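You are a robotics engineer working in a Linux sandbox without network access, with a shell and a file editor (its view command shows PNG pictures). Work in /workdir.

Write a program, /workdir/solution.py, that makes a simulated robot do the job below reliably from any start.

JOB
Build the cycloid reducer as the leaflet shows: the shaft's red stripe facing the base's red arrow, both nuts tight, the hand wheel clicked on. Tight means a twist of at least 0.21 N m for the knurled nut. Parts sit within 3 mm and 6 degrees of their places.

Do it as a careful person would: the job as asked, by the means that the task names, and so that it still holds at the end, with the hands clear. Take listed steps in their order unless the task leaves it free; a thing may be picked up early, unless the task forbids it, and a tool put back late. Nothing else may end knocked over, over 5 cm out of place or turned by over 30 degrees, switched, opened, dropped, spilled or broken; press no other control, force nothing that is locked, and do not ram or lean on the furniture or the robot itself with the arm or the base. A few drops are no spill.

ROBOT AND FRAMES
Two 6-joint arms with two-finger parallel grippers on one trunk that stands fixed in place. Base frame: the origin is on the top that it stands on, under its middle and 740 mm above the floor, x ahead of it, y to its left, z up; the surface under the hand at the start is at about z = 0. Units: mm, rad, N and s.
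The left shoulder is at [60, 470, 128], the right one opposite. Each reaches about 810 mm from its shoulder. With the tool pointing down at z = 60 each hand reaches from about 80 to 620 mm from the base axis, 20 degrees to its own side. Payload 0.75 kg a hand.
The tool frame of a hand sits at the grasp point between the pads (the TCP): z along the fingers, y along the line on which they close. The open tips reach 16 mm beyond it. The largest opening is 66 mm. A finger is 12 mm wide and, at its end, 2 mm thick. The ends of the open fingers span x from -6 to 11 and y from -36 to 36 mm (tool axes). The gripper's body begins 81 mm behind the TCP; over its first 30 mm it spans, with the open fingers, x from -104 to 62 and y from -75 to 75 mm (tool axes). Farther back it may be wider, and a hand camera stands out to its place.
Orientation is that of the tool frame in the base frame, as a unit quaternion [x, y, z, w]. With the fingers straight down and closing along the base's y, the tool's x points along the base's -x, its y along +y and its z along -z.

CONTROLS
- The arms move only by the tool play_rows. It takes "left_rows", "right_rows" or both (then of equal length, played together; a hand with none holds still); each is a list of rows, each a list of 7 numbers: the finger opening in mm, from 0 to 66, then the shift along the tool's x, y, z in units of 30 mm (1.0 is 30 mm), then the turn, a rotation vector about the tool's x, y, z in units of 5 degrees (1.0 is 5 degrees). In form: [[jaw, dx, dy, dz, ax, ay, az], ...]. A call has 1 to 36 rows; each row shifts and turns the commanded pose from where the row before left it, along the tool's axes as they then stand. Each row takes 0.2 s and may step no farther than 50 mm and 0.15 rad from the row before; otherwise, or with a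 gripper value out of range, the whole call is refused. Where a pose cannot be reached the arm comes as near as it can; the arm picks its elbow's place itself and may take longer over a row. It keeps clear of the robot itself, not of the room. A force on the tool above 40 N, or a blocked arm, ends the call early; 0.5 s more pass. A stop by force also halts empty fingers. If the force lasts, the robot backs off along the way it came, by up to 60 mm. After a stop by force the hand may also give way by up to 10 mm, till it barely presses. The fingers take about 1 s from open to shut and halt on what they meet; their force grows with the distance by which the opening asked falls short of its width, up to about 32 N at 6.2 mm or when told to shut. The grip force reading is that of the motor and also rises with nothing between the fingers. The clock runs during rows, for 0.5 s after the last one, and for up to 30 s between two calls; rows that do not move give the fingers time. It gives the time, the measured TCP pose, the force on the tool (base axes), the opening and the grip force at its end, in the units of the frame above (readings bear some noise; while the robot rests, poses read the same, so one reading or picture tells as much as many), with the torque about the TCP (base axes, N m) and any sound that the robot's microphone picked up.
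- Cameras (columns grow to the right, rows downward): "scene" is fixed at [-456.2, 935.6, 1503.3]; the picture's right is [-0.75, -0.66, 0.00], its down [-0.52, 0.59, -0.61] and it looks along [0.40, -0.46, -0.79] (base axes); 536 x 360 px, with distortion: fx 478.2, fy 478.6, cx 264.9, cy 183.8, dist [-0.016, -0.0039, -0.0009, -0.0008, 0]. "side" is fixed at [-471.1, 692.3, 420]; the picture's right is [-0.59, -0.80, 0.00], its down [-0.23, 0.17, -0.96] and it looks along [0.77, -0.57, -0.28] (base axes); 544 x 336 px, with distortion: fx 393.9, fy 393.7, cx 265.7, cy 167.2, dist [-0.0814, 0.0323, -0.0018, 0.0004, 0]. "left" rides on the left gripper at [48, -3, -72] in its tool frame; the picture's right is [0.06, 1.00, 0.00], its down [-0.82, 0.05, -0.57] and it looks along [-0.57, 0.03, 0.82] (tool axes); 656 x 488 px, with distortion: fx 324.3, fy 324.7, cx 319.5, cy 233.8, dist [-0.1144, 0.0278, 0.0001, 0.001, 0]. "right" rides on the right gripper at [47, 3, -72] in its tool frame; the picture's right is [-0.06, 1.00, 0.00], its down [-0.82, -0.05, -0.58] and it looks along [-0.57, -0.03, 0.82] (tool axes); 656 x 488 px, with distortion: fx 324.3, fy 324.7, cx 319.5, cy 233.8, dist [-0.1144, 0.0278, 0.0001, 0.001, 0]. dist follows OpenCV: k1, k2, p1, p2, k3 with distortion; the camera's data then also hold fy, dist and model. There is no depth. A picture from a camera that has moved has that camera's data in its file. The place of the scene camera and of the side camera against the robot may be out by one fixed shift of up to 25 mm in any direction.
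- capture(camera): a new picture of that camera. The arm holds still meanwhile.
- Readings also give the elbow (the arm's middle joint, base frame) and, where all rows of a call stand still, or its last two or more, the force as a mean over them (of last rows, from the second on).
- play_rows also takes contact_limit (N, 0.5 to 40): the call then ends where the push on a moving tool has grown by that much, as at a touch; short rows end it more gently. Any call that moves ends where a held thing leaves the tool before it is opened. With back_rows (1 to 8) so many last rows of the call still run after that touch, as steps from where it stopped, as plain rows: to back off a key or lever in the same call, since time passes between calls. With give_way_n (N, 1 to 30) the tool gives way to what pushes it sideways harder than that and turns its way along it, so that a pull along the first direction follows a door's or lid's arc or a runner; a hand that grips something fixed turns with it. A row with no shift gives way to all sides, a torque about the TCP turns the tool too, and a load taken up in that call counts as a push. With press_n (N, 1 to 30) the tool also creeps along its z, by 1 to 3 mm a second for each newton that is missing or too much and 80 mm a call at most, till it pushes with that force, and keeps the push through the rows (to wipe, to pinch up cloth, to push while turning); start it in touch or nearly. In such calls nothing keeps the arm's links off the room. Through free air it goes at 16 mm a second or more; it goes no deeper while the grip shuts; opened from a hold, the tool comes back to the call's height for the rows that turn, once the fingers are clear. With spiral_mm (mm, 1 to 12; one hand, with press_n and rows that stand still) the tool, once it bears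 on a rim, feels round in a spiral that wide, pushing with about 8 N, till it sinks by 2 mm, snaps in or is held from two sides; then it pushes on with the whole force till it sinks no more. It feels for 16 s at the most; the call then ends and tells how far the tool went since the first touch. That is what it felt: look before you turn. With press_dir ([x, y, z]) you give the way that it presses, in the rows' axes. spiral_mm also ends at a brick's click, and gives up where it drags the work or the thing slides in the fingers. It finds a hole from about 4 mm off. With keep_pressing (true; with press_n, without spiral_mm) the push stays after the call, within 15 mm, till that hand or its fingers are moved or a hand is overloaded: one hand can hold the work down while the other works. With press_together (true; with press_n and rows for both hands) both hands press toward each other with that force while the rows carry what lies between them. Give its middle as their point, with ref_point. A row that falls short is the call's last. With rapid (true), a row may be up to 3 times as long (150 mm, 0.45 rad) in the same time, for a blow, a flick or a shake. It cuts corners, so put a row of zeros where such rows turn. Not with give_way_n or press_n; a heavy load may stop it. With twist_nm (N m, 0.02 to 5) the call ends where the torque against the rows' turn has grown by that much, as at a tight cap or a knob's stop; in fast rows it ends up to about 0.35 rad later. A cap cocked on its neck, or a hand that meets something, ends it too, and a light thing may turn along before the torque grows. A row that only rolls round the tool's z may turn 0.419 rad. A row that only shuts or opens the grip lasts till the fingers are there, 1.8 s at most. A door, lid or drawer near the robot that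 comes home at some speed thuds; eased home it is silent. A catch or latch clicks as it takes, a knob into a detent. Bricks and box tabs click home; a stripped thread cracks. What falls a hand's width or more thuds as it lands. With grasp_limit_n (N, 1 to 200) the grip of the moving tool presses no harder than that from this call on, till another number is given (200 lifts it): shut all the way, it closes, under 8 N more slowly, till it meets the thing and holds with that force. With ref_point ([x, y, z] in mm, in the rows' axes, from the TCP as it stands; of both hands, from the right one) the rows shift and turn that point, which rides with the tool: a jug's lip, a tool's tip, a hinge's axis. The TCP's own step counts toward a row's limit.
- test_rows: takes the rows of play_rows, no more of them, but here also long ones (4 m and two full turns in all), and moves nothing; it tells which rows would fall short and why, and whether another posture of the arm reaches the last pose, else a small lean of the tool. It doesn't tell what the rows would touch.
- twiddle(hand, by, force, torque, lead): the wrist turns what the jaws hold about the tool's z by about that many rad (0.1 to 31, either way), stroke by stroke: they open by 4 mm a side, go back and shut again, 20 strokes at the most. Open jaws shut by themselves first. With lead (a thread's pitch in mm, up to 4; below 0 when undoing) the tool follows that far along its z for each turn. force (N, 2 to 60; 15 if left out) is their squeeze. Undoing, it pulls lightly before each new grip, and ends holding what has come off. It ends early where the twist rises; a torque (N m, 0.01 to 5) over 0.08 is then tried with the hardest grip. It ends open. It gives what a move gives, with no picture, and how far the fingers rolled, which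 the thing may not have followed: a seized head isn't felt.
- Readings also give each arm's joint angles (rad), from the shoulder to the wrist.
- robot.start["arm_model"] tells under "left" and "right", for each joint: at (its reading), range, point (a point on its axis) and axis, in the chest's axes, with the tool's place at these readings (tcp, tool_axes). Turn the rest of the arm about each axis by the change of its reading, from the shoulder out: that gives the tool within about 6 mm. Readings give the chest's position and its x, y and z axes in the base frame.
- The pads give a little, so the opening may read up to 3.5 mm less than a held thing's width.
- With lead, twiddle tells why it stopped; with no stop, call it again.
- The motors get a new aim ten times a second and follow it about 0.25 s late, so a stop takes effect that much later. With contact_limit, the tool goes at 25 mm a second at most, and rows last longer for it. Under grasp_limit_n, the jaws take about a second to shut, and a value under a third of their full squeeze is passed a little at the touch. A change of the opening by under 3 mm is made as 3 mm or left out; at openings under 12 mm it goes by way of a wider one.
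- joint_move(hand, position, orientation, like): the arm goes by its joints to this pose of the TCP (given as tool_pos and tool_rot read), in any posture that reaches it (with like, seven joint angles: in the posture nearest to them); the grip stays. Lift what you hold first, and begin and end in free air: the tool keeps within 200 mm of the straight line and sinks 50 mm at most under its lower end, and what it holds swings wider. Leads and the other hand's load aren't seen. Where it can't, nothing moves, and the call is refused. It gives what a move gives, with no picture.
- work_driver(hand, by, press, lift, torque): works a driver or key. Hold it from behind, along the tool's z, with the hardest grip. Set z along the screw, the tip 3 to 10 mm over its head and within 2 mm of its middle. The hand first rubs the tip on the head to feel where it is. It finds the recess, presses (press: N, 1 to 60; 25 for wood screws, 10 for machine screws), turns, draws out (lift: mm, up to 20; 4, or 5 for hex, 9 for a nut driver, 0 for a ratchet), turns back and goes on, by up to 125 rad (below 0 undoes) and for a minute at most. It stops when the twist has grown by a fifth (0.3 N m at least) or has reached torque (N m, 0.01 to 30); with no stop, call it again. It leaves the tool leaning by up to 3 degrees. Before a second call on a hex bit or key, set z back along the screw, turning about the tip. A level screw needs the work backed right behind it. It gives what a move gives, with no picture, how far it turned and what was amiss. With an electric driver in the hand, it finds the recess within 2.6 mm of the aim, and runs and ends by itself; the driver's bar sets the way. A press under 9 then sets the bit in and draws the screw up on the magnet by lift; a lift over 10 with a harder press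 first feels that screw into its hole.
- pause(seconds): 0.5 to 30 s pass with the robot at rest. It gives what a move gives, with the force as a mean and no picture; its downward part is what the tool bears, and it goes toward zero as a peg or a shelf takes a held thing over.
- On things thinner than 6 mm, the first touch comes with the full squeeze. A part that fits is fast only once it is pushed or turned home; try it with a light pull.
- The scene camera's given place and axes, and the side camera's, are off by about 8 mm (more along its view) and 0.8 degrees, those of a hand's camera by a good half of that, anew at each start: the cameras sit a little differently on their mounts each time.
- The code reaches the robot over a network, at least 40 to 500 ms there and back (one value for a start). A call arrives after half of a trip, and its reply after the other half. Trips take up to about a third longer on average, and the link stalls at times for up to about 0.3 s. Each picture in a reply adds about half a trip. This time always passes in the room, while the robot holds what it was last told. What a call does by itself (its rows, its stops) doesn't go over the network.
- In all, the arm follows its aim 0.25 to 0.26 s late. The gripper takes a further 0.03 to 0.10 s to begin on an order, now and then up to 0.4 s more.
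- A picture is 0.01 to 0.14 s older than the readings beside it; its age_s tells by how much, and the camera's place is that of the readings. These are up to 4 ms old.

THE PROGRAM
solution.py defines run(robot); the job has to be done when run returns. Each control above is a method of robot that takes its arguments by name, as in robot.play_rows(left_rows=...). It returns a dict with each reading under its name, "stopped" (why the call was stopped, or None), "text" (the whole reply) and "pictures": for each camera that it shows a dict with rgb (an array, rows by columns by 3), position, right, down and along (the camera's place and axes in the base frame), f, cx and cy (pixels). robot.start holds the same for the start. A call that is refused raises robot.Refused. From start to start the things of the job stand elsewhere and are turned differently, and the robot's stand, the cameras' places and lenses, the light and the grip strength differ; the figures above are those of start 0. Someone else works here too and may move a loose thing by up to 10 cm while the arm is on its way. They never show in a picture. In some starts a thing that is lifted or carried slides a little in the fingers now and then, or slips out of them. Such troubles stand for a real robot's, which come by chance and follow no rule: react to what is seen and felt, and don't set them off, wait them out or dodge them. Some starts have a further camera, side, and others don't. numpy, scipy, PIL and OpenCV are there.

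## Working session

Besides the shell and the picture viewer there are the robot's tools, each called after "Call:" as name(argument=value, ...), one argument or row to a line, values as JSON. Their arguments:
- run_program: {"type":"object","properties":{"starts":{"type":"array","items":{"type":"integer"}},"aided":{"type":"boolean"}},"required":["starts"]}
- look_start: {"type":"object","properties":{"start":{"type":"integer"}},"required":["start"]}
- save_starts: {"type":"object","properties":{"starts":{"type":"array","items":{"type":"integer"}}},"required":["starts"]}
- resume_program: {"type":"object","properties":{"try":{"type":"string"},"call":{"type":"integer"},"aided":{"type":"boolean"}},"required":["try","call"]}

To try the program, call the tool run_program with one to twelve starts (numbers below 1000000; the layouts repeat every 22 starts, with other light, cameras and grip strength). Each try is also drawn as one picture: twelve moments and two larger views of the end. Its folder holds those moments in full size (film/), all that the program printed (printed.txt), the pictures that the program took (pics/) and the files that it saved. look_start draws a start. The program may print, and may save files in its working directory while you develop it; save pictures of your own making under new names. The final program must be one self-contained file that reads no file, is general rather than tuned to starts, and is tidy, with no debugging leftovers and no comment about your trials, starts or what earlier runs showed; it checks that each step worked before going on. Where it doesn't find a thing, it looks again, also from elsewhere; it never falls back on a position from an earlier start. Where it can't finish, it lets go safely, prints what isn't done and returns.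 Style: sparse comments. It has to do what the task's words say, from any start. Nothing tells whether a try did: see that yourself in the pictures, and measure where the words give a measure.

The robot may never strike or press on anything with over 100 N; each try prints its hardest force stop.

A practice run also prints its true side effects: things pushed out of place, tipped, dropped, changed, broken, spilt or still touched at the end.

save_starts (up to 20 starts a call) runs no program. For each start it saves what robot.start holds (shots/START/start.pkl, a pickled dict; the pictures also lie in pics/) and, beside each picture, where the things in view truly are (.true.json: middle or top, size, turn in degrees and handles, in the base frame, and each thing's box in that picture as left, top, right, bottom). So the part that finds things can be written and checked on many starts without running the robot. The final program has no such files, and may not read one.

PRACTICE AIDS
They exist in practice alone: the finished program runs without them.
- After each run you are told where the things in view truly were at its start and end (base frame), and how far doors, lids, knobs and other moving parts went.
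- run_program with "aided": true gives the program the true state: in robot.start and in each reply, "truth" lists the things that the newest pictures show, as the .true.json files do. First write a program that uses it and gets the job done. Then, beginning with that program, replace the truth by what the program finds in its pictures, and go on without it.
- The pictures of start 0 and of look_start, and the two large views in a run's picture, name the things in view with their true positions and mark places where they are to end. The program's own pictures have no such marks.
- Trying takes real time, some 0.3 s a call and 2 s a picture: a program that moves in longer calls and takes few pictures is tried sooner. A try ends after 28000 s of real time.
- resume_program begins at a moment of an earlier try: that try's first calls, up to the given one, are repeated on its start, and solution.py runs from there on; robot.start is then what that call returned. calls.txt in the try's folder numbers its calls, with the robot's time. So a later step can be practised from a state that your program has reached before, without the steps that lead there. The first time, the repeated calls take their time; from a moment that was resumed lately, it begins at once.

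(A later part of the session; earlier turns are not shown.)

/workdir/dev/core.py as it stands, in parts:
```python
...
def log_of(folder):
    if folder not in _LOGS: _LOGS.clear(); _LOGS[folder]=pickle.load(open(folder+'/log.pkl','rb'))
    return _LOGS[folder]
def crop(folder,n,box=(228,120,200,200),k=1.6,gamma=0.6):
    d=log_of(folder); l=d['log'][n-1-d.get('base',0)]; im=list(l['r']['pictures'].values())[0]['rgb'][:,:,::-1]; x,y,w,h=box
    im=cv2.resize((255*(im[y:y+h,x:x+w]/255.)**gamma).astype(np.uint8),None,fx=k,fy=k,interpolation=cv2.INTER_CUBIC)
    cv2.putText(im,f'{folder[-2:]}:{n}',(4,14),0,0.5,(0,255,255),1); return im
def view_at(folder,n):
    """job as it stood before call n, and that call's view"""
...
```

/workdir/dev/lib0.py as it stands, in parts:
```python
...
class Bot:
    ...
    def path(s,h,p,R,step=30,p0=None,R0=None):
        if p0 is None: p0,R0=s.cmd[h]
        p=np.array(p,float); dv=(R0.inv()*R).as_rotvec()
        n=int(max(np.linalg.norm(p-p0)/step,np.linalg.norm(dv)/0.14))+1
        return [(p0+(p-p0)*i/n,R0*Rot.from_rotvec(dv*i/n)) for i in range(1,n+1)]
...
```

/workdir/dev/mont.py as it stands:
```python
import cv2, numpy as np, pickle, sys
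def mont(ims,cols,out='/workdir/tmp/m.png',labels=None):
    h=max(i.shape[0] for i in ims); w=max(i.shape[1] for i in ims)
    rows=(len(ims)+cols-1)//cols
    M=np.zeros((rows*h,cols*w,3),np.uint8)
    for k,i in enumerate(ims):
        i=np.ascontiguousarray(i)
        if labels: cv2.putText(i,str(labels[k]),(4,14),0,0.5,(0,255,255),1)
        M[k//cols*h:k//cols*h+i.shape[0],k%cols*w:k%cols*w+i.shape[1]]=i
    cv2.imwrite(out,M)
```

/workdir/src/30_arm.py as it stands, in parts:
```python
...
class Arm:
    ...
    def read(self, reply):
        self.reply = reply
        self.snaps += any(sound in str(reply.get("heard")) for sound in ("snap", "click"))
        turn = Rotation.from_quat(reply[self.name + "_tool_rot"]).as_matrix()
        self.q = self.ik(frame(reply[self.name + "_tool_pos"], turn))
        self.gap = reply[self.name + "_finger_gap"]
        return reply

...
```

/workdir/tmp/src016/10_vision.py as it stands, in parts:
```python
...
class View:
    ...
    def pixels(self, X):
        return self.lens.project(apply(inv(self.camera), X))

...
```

Call:
run_program(
  starts=[110,111,113,114,115,117,119,120,123,124,130,131],
  aided=true,
)

```text
start 110: the program ran to its end; ended at 378 s after 132 calls; force stops 0; side effects: none; picture: runs/017_start110/film.png
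truly, at the start (base frame, mm): reducer base middle [245.0, 75.0, 44.0], turned -87.0 degrees; ball bearing middle [317.0, 386.0, 9.0], turned 80.0 degrees; cam shaft middle [56.0, 114.0, 44.0], turned -124.0 degrees; brass roller middle [139.0, -97.0, 9.0], turned 129.0 degrees; brass roller middle [316.0, -300.0, 9.0], turned 64.0 degrees; brass roller middle [378.0, 63.0, 9.0], turned 167.0 degrees; brass roller middle [368.0, 4.0, 9.0], turned 36.0 degrees; brass roller middle [396.0, -192.0, 9.0], turned -10.0 degrees; brass roller middle [300.0, -362.0, 9.0], turned 3.0 degrees; brass roller middle [258.0, -61.0, 9.0], turned -60.0 degrees; brass roller middle [75.0, -175.0, 9.0], turned -21.0 degrees; cam bush middle [125.0, 282.0, 12.0], turned -38.0 degrees; lobed disc middle [319.0, 482.0, 12.0], turned -30.0 degrees; spacer tube middle [82.0, 200.0, 24.0], turned -163.0 degrees; spacer tube middle [401.0, 583.0, 24.0], turned 25.0 degrees; bridge bar middle [340.0, -160.0, 17.0], turned -90.0 degrees
truly, at the end (base frame, mm): reducer base middle [245.0, 75.0, 44.0], turned -87.0 degrees; ball bearing middle [323.0, 405.0, 9.0], turned 82.0 degrees; cam shaft middle [56.0, 114.0, 44.0], turned -124.0 degrees; brass roller middle [139.0, -97.0, 9.0], turned 129.0 degrees; brass roller middle [316.0, -300.0, 9.0], turned 64.0 degrees; brass roller middle [378.0, 63.0, 9.0], turned 167.0 degrees; brass roller middle [368.0, 4.0, 9.0], turned 36.0 degrees; brass roller middle [396.0, -192.0, 9.0], turned -10.0 degrees; brass roller middle [300.0, -362.0, 9.0], turned 3.0 degrees; brass roller middle [258.0, -61.0, 9.0], turned -60.0 degrees; brass roller middle [100.0, -177.0, 9.0], turned -48.0 degrees; cam bush middle [279.0, 281.0, 12.0], turned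 82.0 degrees; lobed disc middle [329.0, 575.0, 12.0], turned -30.0 degrees; spacer tube middle [82.0, 200.0, 24.0], turned -163.0 degrees; spacer tube middle [401.0, 583.0, 24.0], turned 25.0 degrees; bridge bar middle [340.0, -160.0, 17.0], turned -90.0 degrees
RECOVERED bush
RECOVERED nut
RECOVERED roller
RECOVERED bearing
RECOVERED guide

start 111: the program ran to its end; ended at 551 s after 191 calls; force stops 0; side effects: none; picture: runs/017_start111/film.png
truly, at the start (base frame, mm): reducer base middle [354.0, -163.0, 44.0], turned -176.0 degrees; ball bearing middle [199.0, -38.0, 9.0], turned 109.0 degrees; cam shaft middle [147.0, 33.0, 44.0], turned 1.0 degrees; brass roller middle [483.0, -353.0, 9.0], turned -132.0 degrees; brass roller middle [429.0, -307.0, 9.0], turned 102.0 degrees; brass roller middle [74.0, -194.0, 9.0], turned 99.0 degrees; brass roller middle [176.0, -631.0, 9.0], turned -54.0 degrees; brass roller middle [191.0, -361.0, 9.0], turned 102.0 degrees; brass roller middle [134.0, -260.0, 9.0], turned -76.0 degrees; brass roller middle [279.0, -573.0, 9.0], turned -4.0 degrees; brass roller middle [237.0, -372.0, 9.0], turned 21.0 degrees; cam bush middle [146.0, 323.0, 12.0], turned -69.0 degrees; lobed disc middle [373.0, 175.0, 12.0], turned 144.0 degrees; spacer tube middle [250.0, 238.0, 24.0], turned -118.0 degrees; spacer tube middle [162.0, 232.0, 24.0], turned -69.0 degrees; bridge bar middle [340.0, -360.0, 17.0], turned -90.0 degrees
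truly, at the end (base frame, mm): reducer base middle [354.0, -163.0, 44.0], turned -176.0 degrees; ball bearing middle [199.0, -39.0, 9.0], turned 109.0 degrees; cam shaft middle [147.0, 33.0, 44.0], turned 1.0 degrees; brass roller middle [483.0, -353.0, 9.0], turned -132.0 degrees; brass roller middle [429.0, -307.0, 9.0], turned 102.0 degrees; brass roller middle [74.0, -194.0, 9.0], turned 99.0 degrees; brass roller middle [176.0, -631.0, 9.0], turned -54.0 degrees; brass roller middle [191.0, -361.0, 9.0], turned 102.0 degrees; brass roller middle [134.0, -260.0, 9.0], turned -76.0 degrees; brass roller middle [279.0, -573.0, 9.0], turned -4.0 degrees; brass roller middle [423.0, -375.0, 9.0], turned 178.0 degrees; cam bush middle [146.0, 323.0, 12.0], turned -69.0 degrees; lobed disc middle [274.0, 8.0, 12.0], turned 112.0 degrees; spacer tube middle [250.0, 238.0, 24.0], turned -118.0 degrees; spacer tube middle [162.0, 232.0, 24.0], turned -69.0 degrees; bridge bar middle [340.0, -360.0, 17.0], turned -90.0 degrees
FAILED bearing
FAILED guide
RECOVERED disc
FAILED wheel
RECOVERED roller

start 113: the program ran to its end; ended at 389 s after 144 calls; force stops 0; side effects: none; picture: runs/017_start113/film.png
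truly, at the start (base frame, mm): reducer base middle [253.0, 28.0, 44.0], turned 18.0 degrees; ball bearing middle [80.0, 316.0, 9.0], turned -43.0 degrees; cam shaft middle [135.0, 175.0, 44.0], turned -113.0 degrees; brass roller middle [357.0, -322.0, 9.0], turned -82.0 degrees; brass roller middle [105.0, -207.0, 9.0], turned 35.0 degrees; brass roller middle [51.0, -256.0, 9.0], turned 22.0 degrees; brass roller middle [190.0, -444.0, 9.0], turned -139.0 degrees; brass roller middle [223.0, -379.0, 9.0], turned -170.0 degrees; brass roller middle [193.0, -114.0, 9.0], turned -90.0 degrees; brass roller middle [228.0, -254.0, 9.0], turned 145.0 degrees; brass roller middle [343.0, -142.0, 9.0], turned 100.0 degrees; cam bush middle [-9.0, 90.0, 12.0], turned -46.0 degrees; lobed disc middle [390.0, 254.0, 12.0], turned -100.0 degrees; spacer tube middle [107.0, -108.0, 24.0], turned -27.0 degrees; spacer tube middle [290.0, 309.0, 24.0], turned 54.0 degrees; bridge bar middle [290.0, -210.0, 17.0], turned -90.0 degrees
truly, at the end (base frame, mm): reducer base middle [253.0, 28.0, 44.0], turned 18.0 degrees; ball bearing middle [80.0, 316.0, 9.0], turned -43.0 degrees; cam shaft middle [223.0, 198.0, 44.0], turned -123.0 degrees; brass roller middle [357.0, -322.0, 9.0], turned -82.0 degrees; brass roller middle [105.0, -207.0, 9.0], turned 35.0 degrees; brass roller middle [51.0, -256.0, 9.0], turned 22.0 degrees; brass roller middle [190.0, -444.0, 9.0], turned -139.0 degrees; brass roller middle [338.0, -385.0, 9.0], turned -79.0 degrees; brass roller middle [193.0, -114.0, 9.0], turned -90.0 degrees; brass roller middle [228.0, -254.0, 9.0], turned 145.0 degrees; brass roller middle [343.0, -142.0, 9.0], turned 100.0 degrees; cam bush middle [-9.0, 90.0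, 12.0], turned -46.0 degrees; lobed disc middle [390.0, 246.0, 12.0], turned -100.0 degrees; spacer tube middle [107.0, -108.0, 24.0], turned -27.0 degrees; spacer tube middle [290.0, 309.0, 24.0], turned 54.0 degrees; bridge bar middle [290.0, -210.0, 17.0], turned -90.0 degrees
RECOVERED guide
RECOVERED disc
RECOVERED wheel
RECOVERED roller
RECOVERED shaft

start 114: the program ran to its end; ended at 661 s after 241 calls; force stops 0; side effects: none; picture: runs/017_start114/film.png
truly, at the start (base frame, mm): reducer base middle [250.0, -145.0, 44.0], turned 180.0 degrees; ball bearing middle [398.0, -46.0, 9.0], turned -139.0 degrees; cam shaft middle [440.0, 145.0, 44.0], turned 169.0 degrees; brass roller middle [394.0, -231.0, 9.0], turned -164.0 degrees; brass roller middle [498.0, -435.0, 9.0], turned 6.0 degrees; brass roller middle [104.0, -169.0, 9.0], turned 52.0 degrees; brass roller middle [230.0, -303.0, 9.0], turned -168.0 degrees; brass roller middle [342.0, -13.0, 9.0], turned -75.0 degrees; brass roller middle [175.0, -363.0, 9.0], turned -118.0 degrees; brass roller middle [112.0, -229.0, 9.0], turned -77.0 degrees; brass roller middle [267.0, -350.0, 9.0], turned 29.0 degrees; cam bush middle [393.0, -100.0, 12.0], turned -12.0 degrees; lobed disc middle [39.0, 231.0, 12.0], turned 74.0 degrees; spacer tube middle [284.0, 261.0, 24.0], turned 7.0 degrees; spacer tube middle [274.0, 103.0, 24.0], turned 134.0 degrees; bridge bar middle [340.0, -360.0, 17.0], turned -90.0 degrees
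truly, at the end (base frame, mm): reducer base middle [250.0, -145.0, 44.0], turned 180.0 degrees; ball bearing middle [398.0, -46.0, 9.0], turned -139.0 degrees; cam shaft middle [375.0, 301.0, 44.0], turned -56.0 degrees; brass roller middle [394.0, -231.0, 9.0], turned -164.0 degrees; brass roller middle [498.0, -435.0, 9.0], turned 6.0 degrees; brass roller middle [104.0, -169.0, 9.0], turned 52.0 degrees; brass roller middle [230.0, -303.0, 9.0], turned -168.0 degrees; brass roller middle [342.0, -13.0, 9.0], turned -75.0 degrees; brass roller middle [175.0, -363.0, 9.0], turned -118.0 degrees; brass roller middle [112.0, -229.0, 9.0], turned -77.0 degrees; brass roller middle [421.0, -356.0, 9.0], turned 93.0 degrees; cam bush middle [393.0, -100.0, 12.0], turned -12.0 degrees; lobed disc middle [50.0, 212.0, 12.0], turned 77.0 degrees; spacer tube middle [284.0, 261.0, 24.0], turned 7.0 degrees; spacer tube middle [331.0, -135.0, 38.0], turned 110.0 degrees; bridge bar middle [340.0, -360.0, 17.0], turned -90.0 degrees
RECOVERED disc
RECOVERED wheel
RECOVERED roller
RECOVERED shaft
FAILED tube

start 115: the program ran to its end; ended at 426 s after 154 calls; force stops 0; side effects: none; picture: runs/017_start115/film.png
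truly, at the start (base frame, mm): reducer base middle [232.0, -76.0, 44.0], turned 95.0 degrees; ball bearing middle [62.0, 299.0, 9.0], turned -86.0 degrees; cam shaft middle [372.0, 168.0, 44.0], turned -73.0 degrees; brass roller middle [390.0, -224.0, 9.0], turned 174.0 degrees; brass roller middle [281.0, 124.0, 9.0], turned 165.0 degrees; brass roller middle [192.0, -223.0, 9.0], turned -65.0 degrees; brass roller middle [273.0, -383.0, 9.0], turned 149.0 degrees; brass roller middle [419.0, -110.0, 9.0], turned 83.0 degrees; brass roller middle [154.0, -326.0, 9.0], turned -67.0 degrees; brass roller middle [187.0, -415.0, 9.0], turned 51.0 degrees; brass roller middle [273.0, -279.0, 9.0], turned -158.0 degrees; cam bush middle [254.0, 65.0, 12.0], turned -178.0 degrees; lobed disc middle [80.0, 174.0, 12.0], turned -156.0 degrees; spacer tube middle [398.0, -75.0, 24.0], turned -4.0 degrees; spacer tube middle [448.0, 413.0, 24.0], turned -180.0 degrees; bridge bar middle [340.0, -310.0, 17.0], turned -90.0 degrees
truly, at the end (base frame, mm): reducer base middle [232.0, -76.0, 44.0], turned 95.0 degrees; ball bearing middle [62.0, 299.0, 9.0], turned -86.0 degrees; cam shaft middle [372.0, 167.0, 44.0], turned -73.0 degrees; brass roller middle [390.0, -224.0, 9.0], turned 174.0 degrees; brass roller middle [279.0, 141.0, 9.0], turned 133.0 degrees; brass roller middle [192.0, -223.0, 9.0], turned -65.0 degrees; brass roller middle [273.0, -383.0, 9.0], turned 149.0 degrees; brass roller middle [419.0, -110.0, 9.0], turned 83.0 degrees; brass roller middle [154.0, -326.0, 9.0], turned -67.0 degrees; brass roller middle [187.0, -415.0, 9.0], turned 51.0 degrees; brass roller middle [273.0, -279.0, 9.0], turned -158.0 degrees; cam bush middle [254.0, 65.0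, 12.0], turned -178.0 degrees; lobed disc middle [79.0, 176.0, 12.0], turned -155.0 degrees; spacer tube middle [398.0, -75.0, 24.0], turned -4.0 degrees; spacer tube middle [448.0, 413.0, 24.0], turned -180.0 degrees; bridge bar middle [340.0, -310.0, 17.0], turned -90.0 degrees
RECOVERED guide
RECOVERED disc
RECOVERED wheel
RECOVERED roller
RECOVERED shaft

start 117: the program ran to its end; ended at 522 s after 171 calls; force stops 3, the hardest at 40 N; side effects: none; picture: runs/017_start117/film.png
truly, at the start (base frame, mm): reducer base middle [276.0, -126.0, 44.0], turned -80.0 degrees; ball bearing middle [196.0, 97.0, 9.0], turned 173.0 degrees; cam shaft middle [444.0, 141.0, 44.0], turned 139.0 degrees; brass roller middle [87.0, -140.0, 9.0], turned 137.0 degrees; brass roller middle [278.0, 17.0, 9.0], turned -72.0 degrees; brass roller middle [423.0, -325.0, 9.0], turned 150.0 degrees; brass roller middle [411.0, -382.0, 9.0], turned -12.0 degrees; brass roller middle [272.0, -290.0, 9.0], turned -97.0 degrees; brass roller middle [142.0, -186.0, 9.0], turned 143.0 degrees; brass roller middle [182.0, -516.0, 9.0], turned 73.0 degrees; brass roller middle [319.0, -517.0, 9.0], turned -112.0 degrees; cam bush middle [112.0, 121.0, 12.0], turned 141.0 degrees; lobed disc middle [371.0, 331.0, 12.0], turned 77.0 degrees; spacer tube middle [440.0, -118.0, 24.0], turned 133.0 degrees; spacer tube middle [197.0, 202.0, 24.0], turned -17.0 degrees; bridge bar middle [340.0, -360.0, 17.0], turned -90.0 degrees
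truly, at the end (base frame, mm): reducer base middle [276.0, -126.0, 44.0], turned -80.0 degrees; ball bearing middle [196.0, 97.0, 9.0], turned 173.0 degrees; cam shaft middle [408.0, -105.0, 15.0], turned -88.0 degrees; brass roller middle [87.0, -140.0, 9.0], turned 137.0 degrees; brass roller middle [278.0, 17.0, 9.0], turned -72.0 degrees; brass roller middle [423.0, -325.0, 9.0], turned 150.0 degrees; brass roller middle [411.0, -382.0, 9.0], turned -12.0 degrees; brass roller middle [272.0, -290.0, 9.0], turned -97.0 degrees; brass roller middle [138.0, -96.0, 9.0], turned 136.0 degrees; brass roller middle [182.0, -516.0, 9.0], turned 73.0 degrees; brass roller middle [319.0, -517.0, 9.0], turned -112.0 degrees; cam bush middle [112.0, 121.0, 12.0], turned 141.0 degrees; lobed disc middle [349.0, 341.0, 12.0], turned 78.0 degrees; spacer tube middle [440.0, -118.0, 24.0], turned 133.0 degrees; spacer tube middle [197.0, 202.0, 24.0], turned -17.0 degrees; bridge bar middle [340.0, -360.0, 17.0], turned -90.0 degrees
FAILED guide
RECOVERED disc
RECOVERED wheel
RECOVERED roller
FAILED shaft

start 119: the program ran to its end; ended at 579 s after 191 calls; force stops 0; side effects: none; picture: runs/017_start119/film.png
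truly, at the start (base frame, mm): reducer base middle [270.0, 97.0, 44.0], turned -94.0 degrees; ball bearing middle [68.0, 320.0, 9.0], turned -166.0 degrees; cam shaft middle [300.0, 312.0, 44.0], turned -71.0 degrees; brass roller middle [167.0, 174.0, 9.0], turned 4.0 degrees; brass roller middle [259.0, -104.0, 9.0], turned 144.0 degrees; brass roller middle [103.0, -1.0, 9.0], turned 149.0 degrees; brass roller middle [426.0, 52.0, 9.0], turned 162.0 degrees; brass roller middle [80.0, -354.0, 9.0], turned -173.0 degrees; brass roller middle [68.0, -139.0, 9.0], turned 172.0 degrees; brass roller middle [153.0, -260.0, 9.0], turned 77.0 degrees; brass roller middle [132.0, -208.0, 9.0], turned -108.0 degrees; cam bush middle [152.0, -69.0, 12.0], turned 166.0 degrees; lobed disc middle [410.0, 446.0, 12.0], turned -179.0 degrees; spacer tube middle [123.0, 235.0, 24.0], turned 49.0 degrees; spacer tube middle [205.0, 342.0, 24.0], turned -156.0 degrees; bridge bar middle [340.0, -160.0, 17.0], turned -90.0 degrees
truly, at the end (base frame, mm): reducer base middle [270.0, 97.0, 44.0], turned -94.0 degrees; ball bearing middle [68.0, 320.0, 9.0], turned -166.0 degrees; cam shaft middle [299.0, 312.0, 44.0], turned -70.0 degrees; brass roller middle [188.0, 144.0, 9.0], turned 36.0 degrees; brass roller middle [259.0, -104.0, 9.0], turned 144.0 degrees; brass roller middle [103.0, -1.0, 9.0], turned 149.0 degrees; brass roller middle [426.0, 52.0, 9.0], turned 162.0 degrees; brass roller middle [80.0, -354.0, 9.0], turned -173.0 degrees; brass roller middle [68.0, -139.0, 9.0], turned 172.0 degrees; brass roller middle [153.0, -260.0, 9.0], turned 77.0 degrees; brass roller middle [132.0, -208.0, 9.0], turned -108.0 degrees; cam bush middle [152.0, -69.0, 12.0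], turned 166.0 degrees; lobed disc middle [410.0, 446.0, 12.0], turned -179.0 degrees; spacer tube middle [114.0, 162.0, 24.0], turned -39.0 degrees; spacer tube middle [205.0, 342.0, 24.0], turned -156.0 degrees; bridge bar middle [330.0, -10.0, 18.0], turned -113.0 degrees
FAILED wheel
RECOVERED roller
RECOVERED shaft
RECOVERED tube
FAILED bar

start 120: the program ran to its end; ended at 429 s after 157 calls; force stops 0; side effects: none; picture: runs/017_start120/film.png
truly, at the start (base frame, mm): reducer base middle [290.0, 86.0, 44.0], turned -80.0 degrees; ball bearing middle [156.0, 300.0, 9.0], turned 122.0 degrees; cam shaft middle [267.0, 283.0, 44.0], turned 2.0 degrees; brass roller middle [434.0, 78.0, 9.0], turned 101.0 degrees; brass roller middle [141.0, -268.0, 9.0], turned 112.0 degrees; brass roller middle [67.0, 26.0, 9.0], turned 131.0 degrees; brass roller middle [287.0, -371.0, 9.0], turned -46.0 degrees; brass roller middle [133.0, 91.0, 9.0], turned 39.0 degrees; brass roller middle [74.0, -260.0, 9.0], turned -144.0 degrees; brass roller middle [173.0, 39.0, 9.0], turned -103.0 degrees; brass roller middle [423.0, -94.0, 9.0], turned 149.0 degrees; cam bush middle [292.0, 451.0, 12.0], turned -22.0 degrees; lobed disc middle [517.0, 288.0, 12.0], turned -42.0 degrees; spacer tube middle [68.0, 327.0, 24.0], turned 171.0 degrees; spacer tube middle [297.0, 510.0, 24.0], turned -126.0 degrees; bridge bar middle [340.0, -160.0, 17.0], turned -90.0 degrees
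truly, at the end (base frame, mm): reducer base middle [290.0, 86.0, 44.0], turned -80.0 degrees; ball bearing middle [156.0, 300.0, 9.0], turned 122.0 degrees; cam shaft middle [289.0, 203.0, 44.0], turned -33.0 degrees; brass roller middle [434.0, 78.0, 9.0], turned 101.0 degrees; brass roller middle [141.0, -268.0, 9.0], turned 112.0 degrees; brass roller middle [67.0, 26.0, 9.0], turned 131.0 degrees; brass roller middle [287.0, -371.0, 9.0], turned -46.0 degrees; brass roller middle [133.0, 91.0, 9.0], turned 39.0 degrees; brass roller middle [74.0, -260.0, 9.0], turned -144.0 degrees; brass roller middle [284.0, 56.0, 21.0], turned -162.0 degrees; brass roller middle [423.0, -94.0, 9.0], turned 149.0 degrees; cam bush middle [292.0, 451.0, 12.0], turned -22.0 degrees; lobed disc middle [515.0, 293.0, 12.0], turned -41.0 degrees; spacer tube middle [68.0, 327.0, 24.0], turned 171.0 degrees; spacer tube middle [297.0, 510.0, 24.0], turned -126.0 degrees; bridge bar middle [340.0, -160.0, 17.0], turned -90.0 degrees
RECOVERED guide
RECOVERED disc
RECOVERED wheel
FAILED roller
RECOVERED shaft

start 123: the program ran to its end; ended at 498 s after 168 calls; force stops 0; side effects: none; picture: runs/017_start123/film.png
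truly, at the start (base frame, mm): reducer base middle [272.0, 94.0, 44.0], turned -97.0 degrees; ball bearing middle [269.0, 266.0, 9.0], turned 21.0 degrees; cam shaft middle [55.0, 212.0, 44.0], turned 0.0 degrees; brass roller middle [138.0, 173.0, 9.0], turned 131.0 degrees; brass roller middle [286.0, -265.0, 9.0], turned 86.0 degrees; brass roller middle [311.0, -300.0, 9.0], turned 80.0 degrees; brass roller middle [402.0, -128.0, 9.0], turned 72.0 degrees; brass roller middle [434.0, -94.0, 9.0], turned 108.0 degrees; brass roller middle [192.0, -45.0, 9.0], turned 166.0 degrees; brass roller middle [149.0, -142.0, 9.0], turned 36.0 degrees; brass roller middle [277.0, -39.0, 9.0], turned -71.0 degrees; cam bush middle [153.0, 282.0, 12.0], turned 62.0 degrees; lobed disc middle [282.0, 377.0, 12.0], turned -171.0 degrees; spacer tube middle [337.0, 469.0, 24.0], turned -153.0 degrees; spacer tube middle [429.0, 351.0, 24.0], turned 56.0 degrees; bridge bar middle [340.0, -160.0, 17.0], turned -90.0 degrees
truly, at the end (base frame, mm): reducer base middle [272.0, 94.0, 44.0], turned -97.0 degrees; ball bearing middle [269.0, 266.0, 9.0], turned 21.0 degrees; cam shaft middle [56.0, 213.0, 44.0], turned -2.0 degrees; brass roller middle [138.0, 173.0, 9.0], turned 131.0 degrees; brass roller middle [286.0, -265.0, 9.0], turned 86.0 degrees; brass roller middle [311.0, -300.0, 9.0], turned 80.0 degrees; brass roller middle [402.0, -128.0, 9.0], turned 72.0 degrees; brass roller middle [434.0, -94.0, 9.0], turned 108.0 degrees; brass roller middle [139.0, -20.0, 9.0], turned 176.0 degrees; brass roller middle [149.0, -142.0, 9.0], turned 36.0 degrees; brass roller middle [277.0, -39.0, 9.0], turned -71.0 degrees; cam bush middle [139.0, 278.0, 12.0], turned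 63.0 degrees; lobed disc middle [282.0, 377.0, 12.0], turned -171.0 degrees; spacer tube middle [337.0, 469.0, 24.0], turned -153.0 degrees; spacer tube middle [443.0, 434.0, 24.0], turned 150.0 degrees; bridge bar middle [294.0, 67.0, 37.0], turned -98.0 degrees
RECOVERED roller
RECOVERED shaft
RECOVERED tube
FAILED bar
RECOVERED bush

start 124: the program ran to its end; ended at 509 s after 171 calls; force stops 0; side effects: none; picture: runs/017_start124/film.png
truly, at the start (base frame, mm): reducer base middle [190.0, 116.0, 44.0], turned -123.0 degrees; ball bearing middle [452.0, 93.0, 9.0], turned -64.0 degrees; cam shaft middle [-8.0, 330.0, 44.0], turned -105.0 degrees; brass roller middle [71.0, -61.0, 9.0], turned 75.0 degrees; brass roller middle [137.0, -305.0, 9.0], turned -124.0 degrees; brass roller middle [416.0, -301.0, 9.0], turned 122.0 degrees; brass roller middle [260.0, -98.0, 9.0], turned 140.0 degrees; brass roller middle [175.0, -346.0, 9.0], turned -54.0 degrees; brass roller middle [128.0, -235.0, 9.0], turned 0.0 degrees; brass roller middle [170.0, -133.0, 9.0], turned -12.0 degrees; brass roller middle [377.0, 41.0, 9.0], turned 42.0 degrees; cam bush middle [110.0, 335.0, 12.0], turned 124.0 degrees; lobed disc middle [254.0, 574.0, 12.0], turned -36.0 degrees; spacer tube middle [280.0, 295.0, 24.0], turned 82.0 degrees; spacer tube middle [45.0, 203.0, 24.0], turned -82.0 degrees; bridge bar middle [340.0, -160.0, 17.0], turned -90.0 degrees
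truly, at the end (base frame, mm): reducer base middle [190.0, 116.0, 44.0], turned -123.0 degrees; ball bearing middle [452.0, 93.0, 9.0], turned -64.0 degrees; cam shaft middle [-7.0, 331.0, 44.0], turned -108.0 degrees; brass roller middle [71.0, -61.0, 9.0], turned 75.0 degrees; brass roller middle [137.0, -305.0, 9.0], turned -124.0 degrees; brass roller middle [416.0, -301.0, 9.0], turned 122.0 degrees; brass roller middle [260.0, -98.0, 9.0], turned 140.0 degrees; brass roller middle [175.0, -346.0, 9.0], turned -54.0 degrees; brass roller middle [128.0, -235.0, 9.0], turned 0.0 degrees; brass roller middle [170.0, -133.0, 9.0], turned -12.0 degrees; brass roller middle [377.0, 41.0, 9.0], turned 42.0 degrees; cam bush middle [113.0, 335.0, 12.0], turned 126.0 degrees; lobed disc middle [254.0, 574.0, 12.0], turned -36.0 degrees; spacer tube middle [280.0, 295.0, 24.0], turned 82.0 degrees; spacer tube middle [176.0, 199.0, 23.0], turned -77.0 degrees; bridge bar middle [273.0, 25.0, 5.0], turned -115.0 degrees
RECOVERED shaft
FAILED tube
RECOVERED bar
RECOVERED bush
FAILED nut

start 130: the program crashed; ended at 45 s after 18 calls; force stops 1, the hardest at 40 N; side effects: none; picture: runs/017_start130/film.png
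truly, at the start (base frame, mm): reducer base middle [278.0, -92.0, 44.0], turned -95.0 degrees; ball bearing middle [451.0, -96.0, 9.0], turned 31.0 degrees; cam shaft middle [409.0, -35.0, 44.0], turned 84.0 degrees; brass roller middle [440.0, -381.0, 9.0], turned 148.0 degrees; brass roller middle [131.0, -91.0, 9.0], turned -27.0 degrees; brass roller middle [395.0, -112.0, 9.0], turned 82.0 degrees; brass roller middle [256.0, -471.0, 9.0], turned -37.0 degrees; brass roller middle [175.0, -478.0, 9.0], turned 34.0 degrees; brass roller middle [266.0, -405.0, 9.0], turned 73.0 degrees; brass roller middle [61.0, -124.0, 9.0], turned -118.0 degrees; brass roller middle [383.0, -441.0, 9.0], turned 129.0 degrees; cam bush middle [441.0, 27.0, 12.0], turned -14.0 degrees; lobed disc middle [324.0, 415.0, 12.0], turned -161.0 degrees; spacer tube middle [163.0, -28.0, 24.0], turned -102.0 degrees; spacer tube middle [450.0, 95.0, 24.0], turned -166.0 degrees; bridge bar middle [340.0, -360.0, 17.0], turned -90.0 degrees
truly, at the end (base frame, mm): reducer base middle [278.0, -92.0, 44.0], turned -95.0 degrees; ball bearing middle [451.0, -96.0, 9.0], turned 31.0 degrees; cam shaft middle [409.0, -35.0, 44.0], turned 84.0 degrees; brass roller middle [440.0, -381.0, 9.0], turned 148.0 degrees; brass roller middle [131.0, -91.0, 9.0], turned -27.0 degrees; brass roller middle [395.0, -112.0, 9.0], turned 82.0 degrees; brass roller middle [256.0, -471.0, 9.0], turned -37.0 degrees; brass roller middle [175.0, -478.0, 9.0], turned 34.0 degrees; brass roller middle [266.0, -405.0, 9.0], turned 73.0 degrees; brass roller middle [61.0, -124.0, 9.0], turned -118.0 degrees; brass roller middle [383.0, -441.0, 9.0], turned 129.0 degrees; cam bush middle [441.0, 27.0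, 12.0], turned -14.0 degrees; lobed disc middle [324.0, 415.0, 12.0], turned -161.0 degrees; spacer tube middle [163.0, -28.0, 24.0], turned -102.0 degrees; spacer tube middle [450.0, 95.0, 24.0], turned -166.0 degrees; bridge bar middle [340.0, -360.0, 17.0], turned -90.0 degrees
Traceback (most recent call last):
  File "solution.py", line 33, in run
    job=Job(r); job.survey(); dump_job(job)
                ~~~~~~~~~~^^
  File "/workdir/src/60_cell.py", line 114, in survey
    self.travel(arm, frame((x, y * arm.side, 280), downward(*np.radians([yaw * arm.side, tilt]))), OPEN)
    ~~~~~~~~~~~^^^^^^^^^^^^^^^^^^^^^^^^^^^^^^^^^^^^^^^^^^^^^^^^^^^^^^^^^^^^^^^^^^^^^^^^^^^^^^^^^^^^^^^^^
  File "/workdir/src/60_cell.py", line 88, in travel
    self.park(self.arms[1 - self.arms.index(arm)])
    ~~~~~~~~~^^^^^^^^^^^^^^^^^^^^^^^^^^^^^^^^^^^^^
  File "/workdir/src/60_cell.py", line 85, in park
    self.go(arm, frame((*(arm.shoulder[:2] + polar(250, 0.3 * arm.side)), 240), downward(0.3 * arm.side)), OPEN)
    ~~~~~~~^^^^^^^^^^^^^^^^^^^^^^^^^^^^^^^^^^^^^^^^^^^^^^^^^^^^^^^^^^^^^^^^^^^^^^^^^^^^^^^^^^^^^^^^^^^^^^^^^^^^^
  File "solution.py", line 9, in go
    if load is None or not DROP: return _go(self,arm,goal,jaw,load)
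                                        ~~~^^^^^^^^^^^^^^^^^^^^^^^^
  File "/workdir/src/60_cell.py", line 81, in go
    raise Trouble(f"the {arm.name} arm was stopped on its way: {arm.reply['stopped'] or 'out of reach'}")
core.Trouble: the left arm was stopped on its way: stopped in row 3 (left hand): the force on the tool passed its limit at 40 N (the readings are from after the stop); the commanded pose is now the measured one

start 131: the program ran to its end; ended at 437 s after 166 calls; force stops 0; side effects: none; picture: runs/017_start131/film.png
truly, at the start (base frame, mm): reducer base middle [316.0, -99.0, 44.0], turned -56.0 degrees; ball bearing middle [114.0, -237.0, 9.0], turned -86.0 degrees; cam shaft middle [370.0, 168.0, 44.0], turned 1.0 degrees; brass roller middle [210.0, -488.0, 9.0], turned -11.0 degrees; brass roller middle [252.0, -411.0, 9.0], turned -92.0 degrees; brass roller middle [277.0, -533.0, 9.0], turned -167.0 degrees; brass roller middle [468.0, -131.0, 9.0], turned 111.0 degrees; brass roller middle [176.0, -218.0, 9.0], turned 26.0 degrees; brass roller middle [436.0, -478.0, 9.0], turned -106.0 degrees; brass roller middle [262.0, -278.0, 9.0], turned -40.0 degrees; brass roller middle [480.0, -372.0, 9.0], turned -131.0 degrees; cam bush middle [173.0, 132.0, 12.0], turned 142.0 degrees; lobed disc middle [227.0, 386.0, 12.0], turned 115.0 degrees; spacer tube middle [280.0, 51.0, 24.0], turned 80.0 degrees; spacer tube middle [248.0, 176.0, 24.0], turned 42.0 degrees; bridge bar middle [340.0, -360.0, 17.0], turned -90.0 degrees
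truly, at the end (base frame, mm): reducer base middle [316.0, -99.0, 44.0], turned -56.0 degrees; ball bearing middle [207.0, -149.0, 9.0], turned -96.0 degrees; cam shaft middle [370.0, 168.0, 44.0], turned 1.0 degrees; brass roller middle [210.0, -488.0, 9.0], turned -11.0 degrees; brass roller middle [252.0, -411.0, 9.0], turned -92.0 degrees; brass roller middle [277.0, -533.0, 9.0], turned -167.0 degrees; brass roller middle [468.0, -131.0, 9.0], turned 111.0 degrees; brass roller middle [176.0, -218.0, 9.0], turned 26.0 degrees; brass roller middle [436.0, -478.0, 9.0], turned -106.0 degrees; brass roller middle [402.0, -238.0, 9.0], turned 84.0 degrees; brass roller middle [480.0, -372.0, 9.0], turned -131.0 degrees; cam bush middle [173.0, 132.0, 12.0], turned 142.0 degrees; lobed disc middle [225.0, 385.0, 12.0], turned 114.0 degrees; spacer tube middle [280.0, 51.0, 24.0], turned 80.0 degrees; spacer tube middle [248.0, 176.0, 24.0], turned 42.0 degrees; bridge bar middle [339.0, -361.0, 17.0], turned -91.0 degrees
RECOVERED bearing
RECOVERED guide
RECOVERED disc
RECOVERED wheel
RECOVERED roller
```

```bash
cd /workdir; for s in 111 114 117 119 120 123 124; do echo "=== $s"; python - $s <<'E'
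import sys,re
t=open(f'/workdir/runs/017_start{sys.argv[1]}/notes.txt').read()
for blk in re.split(r'\[\d+\] #### trial ',t)[1:]:
    if '#### FAILED' in blk:
        print('\n'.join(l[:150] for l in blk.split('\n') if 'settle' not in l and '== state' not in l and l and 'dropped' not in l))
E
done
```

```text
=== 111
bearing
[35] pick bearing right off [-0.87  1.7 ] merit 0.86 lean 0.0
[35]   move [75.  0.] 9.13
[39]   miss [-0.72  0.51 -1.47 -0.02 -0.47  0.09] gap 28.6 force 32.8
[41] DROP at [200.41 -37.2  105.47] row 3
[43] found bearing [172.18 249.11] 0.7 lean 90.0
[43] flip 1000.0 90.0 [172.18 249.11]
[43] TROUBLE the fallen bearing can't be taken
[43] flip 1000.0 90.0 [172.18 249.11]
[43] TROUBLE the fallen bearing can't be taken
[43] flip 1000.0 90.0 [172.18 249.11]
[43] TROUBLE the fallen bearing can't be taken
[43] #### FAILED bearing
guide
[45] pick guide right off [-0.31  0.78] merit 0.88 lean 0.0
[45]   move [45. 10.] 3.63
[50]   miss [-0.7  -0.33 -0.51 -0.05 -0.32  0.04] gap 26.4 force 32.7
[52] DROP at [ 358.71 -168.66  147.89] row 10
[54]   landed [-0.36  0.07  7.03  0.02 -0.5   0.  ] 0.3 True
[98] TROUBLE no guide was found
[98] #### FAILED guide
wheel
[114] pick wheel right off [-0.79 -0.87] merit 0.79 lean 0.0
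[114]   move [90. 20.] 7.86
[117]   miss [ 0.31 -0.19  1.41  0.02  0.01 -0.14] gap 36.2 force 32.9
[119] DROP at [252.38  33.17 118.65] row 10
[166] TROUBLE no wheel was found
[166] #### FAILED wheel
=== 114
tube
[147] pick tube right off [-0.13  0.67] merit 0.93 lean 0.0
[147]   move [75. 20.] 7.37
[153]   miss [ 0.49  0.09 -0.51  0.09  0.23 -0.15] gap 16.9 force 31.1
[155] DROP at [ 329.34 -151.57  153.24] row 13
[157]   landed [ 0.55 -0.14  2.58  0.6   1.52  0.  ] 0.33 False
[192] found tube [291.7  279.83] 0.74 lean 90.0
[192] flip 3.2 90.0 [291.7  279.83]
[196] TROUBLE the tube is not where it was
[241] TROUBLE no tube was found
[241] #### FAILED tube
=== 117
guide
[39] pick guide right off [-0.66  0.63] merit 0.93 lean 0.0
[39]   move [90.  0.] 0.09
[42]   miss [ 0.26  1.5  -0.   -0.03 -0.06 -0.02] gap 26.4 force 23.7
[44] DROP at [ 281.38 -120.96  145.89] row 10
[46]   landed [ 0.36 -0.01 12.09 -0.15  0.42  0.  ] 0.15 False
[91] TROUBLE no guide was found
[91] #### FAILED guide
shaft
[160] pick shaft left off [-0.53  0.17] merit 0.85 lean 0.0
[160]   move [315.  30.] 10.64
[164]   miss [ 0.12 -0.3  -0.1   0.03 -0.04 -0.42] gap 11.0 force 23.2
[166] DROP at [321.26 -83.94 160.92] row 13
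[168]   landed [-0.02  0.02  1.99 -0.06 -0.23  1.48] 0.31 True
[171] found shaft [ 389.91 -105.95] 0.68 lean 103.2
[171] flip 1000.0 103.2 [ 389.91 -105.95]
[171] TROUBLE the fallen shaft can't be taken
[171] flip 1000.0 103.2 [ 389.91 -105.95]
[171] TROUBLE the fallen shaft can't be taken
[171] flip 1000.0 103.2 [ 389.91 -105.95]
[171] TROUBLE the fallen shaft can't be taken
[171] #### FAILED shaft
=== 119
wheel
[35] pick wheel left off [-0.95 -1.26] merit 0.85 lean 0.0
[35]   move [30.  0.] 0.15
[38]   miss [-0.41  0.25 -0.62  0.03 -0.09  0.13] gap 36.3 force 27.9
[40] DROP at [203.69 567.21  96.12] row 3
[87] found wheel [176.55 582.17] 0.6 lean 63.0
[87] flip 1000.0 63.0 [176.55 582.17]
[87] TROUBLE the fallen wheel can't be taken
[87] flip 1000.0 63.0 [176.55 582.17]
[87] TROUBLE the fallen wheel can't be taken
[87] flip 1000.0 63.0 [176.55 582.17]
[87] TROUBLE the fallen wheel can't be taken
[87] #### FAILED wheel
bar
[138] pick bar right off [-0.02  2.18] merit 0.82 lean 0.0
[138]   move [89.07 20.  ] 9.08
[141]   miss [ 0.5  -0.79  0.84 -0.05  0.06 -0.15] gap 35.4 force 28.0
[143] DROP at [317.85  13.03 122.58] row 10
[191] TROUBLE no bar was found
[191] #### FAILED bar
=== 120
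roller
[86] pick roller left off [-0.12 -0.46] merit 0.81 lean 0.0
[86]   move [285.   0.] 3.06
[90]   miss [-0.84  0.8   0.09  0.09  0.02  0.09] gap 12.9 force 22.1
[92] DROP at [300.02  34.35  84.91] row 10
[94]   landed [-0.34 -0.91 -2.9  -0.74  1.25  0.  ] 0.4 False
[98] found roller [  60.76 -275.58] 0.71 lean 90.0
[98] flip 3.3 90.0 [  60.76 -275.58]
[101] TROUBLE the roller is not where it was
[146] TROUBLE no roller was found
[146] #### FAILED roller
=== 123
bar
[104] pick bar right off [-1.24  1.32] merit 0.82 lean 0.0
[104]   move [90.23 20.  ] 8.98
[107]   miss [-0.25  0.38 -0.3   0.03  0.02 -0.09] gap 35.2 force 33.0
[109] DROP at [281.38  87.93 138.34] row 13
[111]   landed [ 0.31  0.86 37.37 -0.46 -0.21 -1.65] 0.28 True
[157] TROUBLE no bar was found
[157] #### FAILED bar
=== 124
tube
[47] pick tube left off [-0.99 -1.24] merit 0.89 lean 0.0
[47]   move [270.   0.] 0.44
[50]   miss [-0.69 -0.11 -0.24  0.27  0.16  0.21] gap 16.7 force 30.0
[52] DROP at [150.9  166.18 134.9 ] row 8
[97] TROUBLE no tube was found
[97] #### FAILED tube
nut
[134] relay 0.26 1000.0 [140. -60.]
[137] pick nut right off [-2.56 -1.01] merit 0.87 lean 0.0
[137]   move [60.  0.] 0.1
[141]   miss [-0.42 -0.36  0.67  0.31  0.19 -0.12] gap 26.0 force 29.4
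[143] DROP at [ 243.27 -143.67   81.33] row 6
[145] found nut [ 248.54 -150.47] 0.87 lean 179.0
[145] flip 3.7 179.0 [ 248.54 -150.47]
[147] pick nut right off [-1.61  0.27] merit 0.83 lean 179.0
[147] flip 3.7 179.0 [ 246.93 -150.2 ]
[151]   miss [-0.73  0.53 -0.94 -0.01 -0.3  -0.1 ] gap 26.7 force 29.6
[154]   held [-1.2   0.02 -4.8   0.01  1.81  0.  ] 0.79 28
[156]   set down [-0.45 -1.74 -1.59 -0.11  0.62 -0.31] [-1.9, -2.9, 7.6]
[159] flip 2.0 90.0 [ 222.09 -218.91]
[162] TROUBLE the nut is not where it was
[164] found nut [ 220.44 -217.48] 0.65 lean 90.0
[164] flip 2.0 90.0 [ 220.44 -217.48]
[166] TROUBLE the nut is not where it was
[169] found nut [ 225.76 -218.96] 0.69 lean 90.0
[169] flip 2.1 90.0 [ 225.76 -218.96]
[171] TROUBLE the nut is not where it was
[171] #### FAILED nut
```

```bash
cd /workdir && cat > tmp/a12.py <<'E'
import sys; sys.path.insert(0,'/workdir/dev')
from core import *
def caps(f): return [i+1 for i,l in enumerate(log_of(f)['log']) if l['name']=='capture']
ims=[]
for s,n,at in [(111,54,(358,-168)),(111,120,(252,20)),(114,157,(331,-135)),(117,46,(281,-121)),(117,171,(400,-105)),(119,87,(176,582)),(119,144,(330,-10)),(120,94,(284,56)),(123,111,(294,67)),(124,53,(176,199)),(124,162,(222,-219)),(111,43,(199,-39))]:
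    f=f'runs/017_start{s}'; n=min(c for c in caps(f) if c>=n); job,v=view_at(f,n)
    uv=v.pixels(np.array([[*at,15.]]))[0]; x,y=np.clip(uv,100,(656-100,488-100)).astype(int)
    ims.append(crop(f,n,(x-100,y-100,200,200),2,0.7))
cv2.imwrite('tmp/v.png',np.vstack([np.hstack(ims[i:i+4]) for i in (0,4,8)]))
E
python tmp/a12.py
```

```text
(no output)
```

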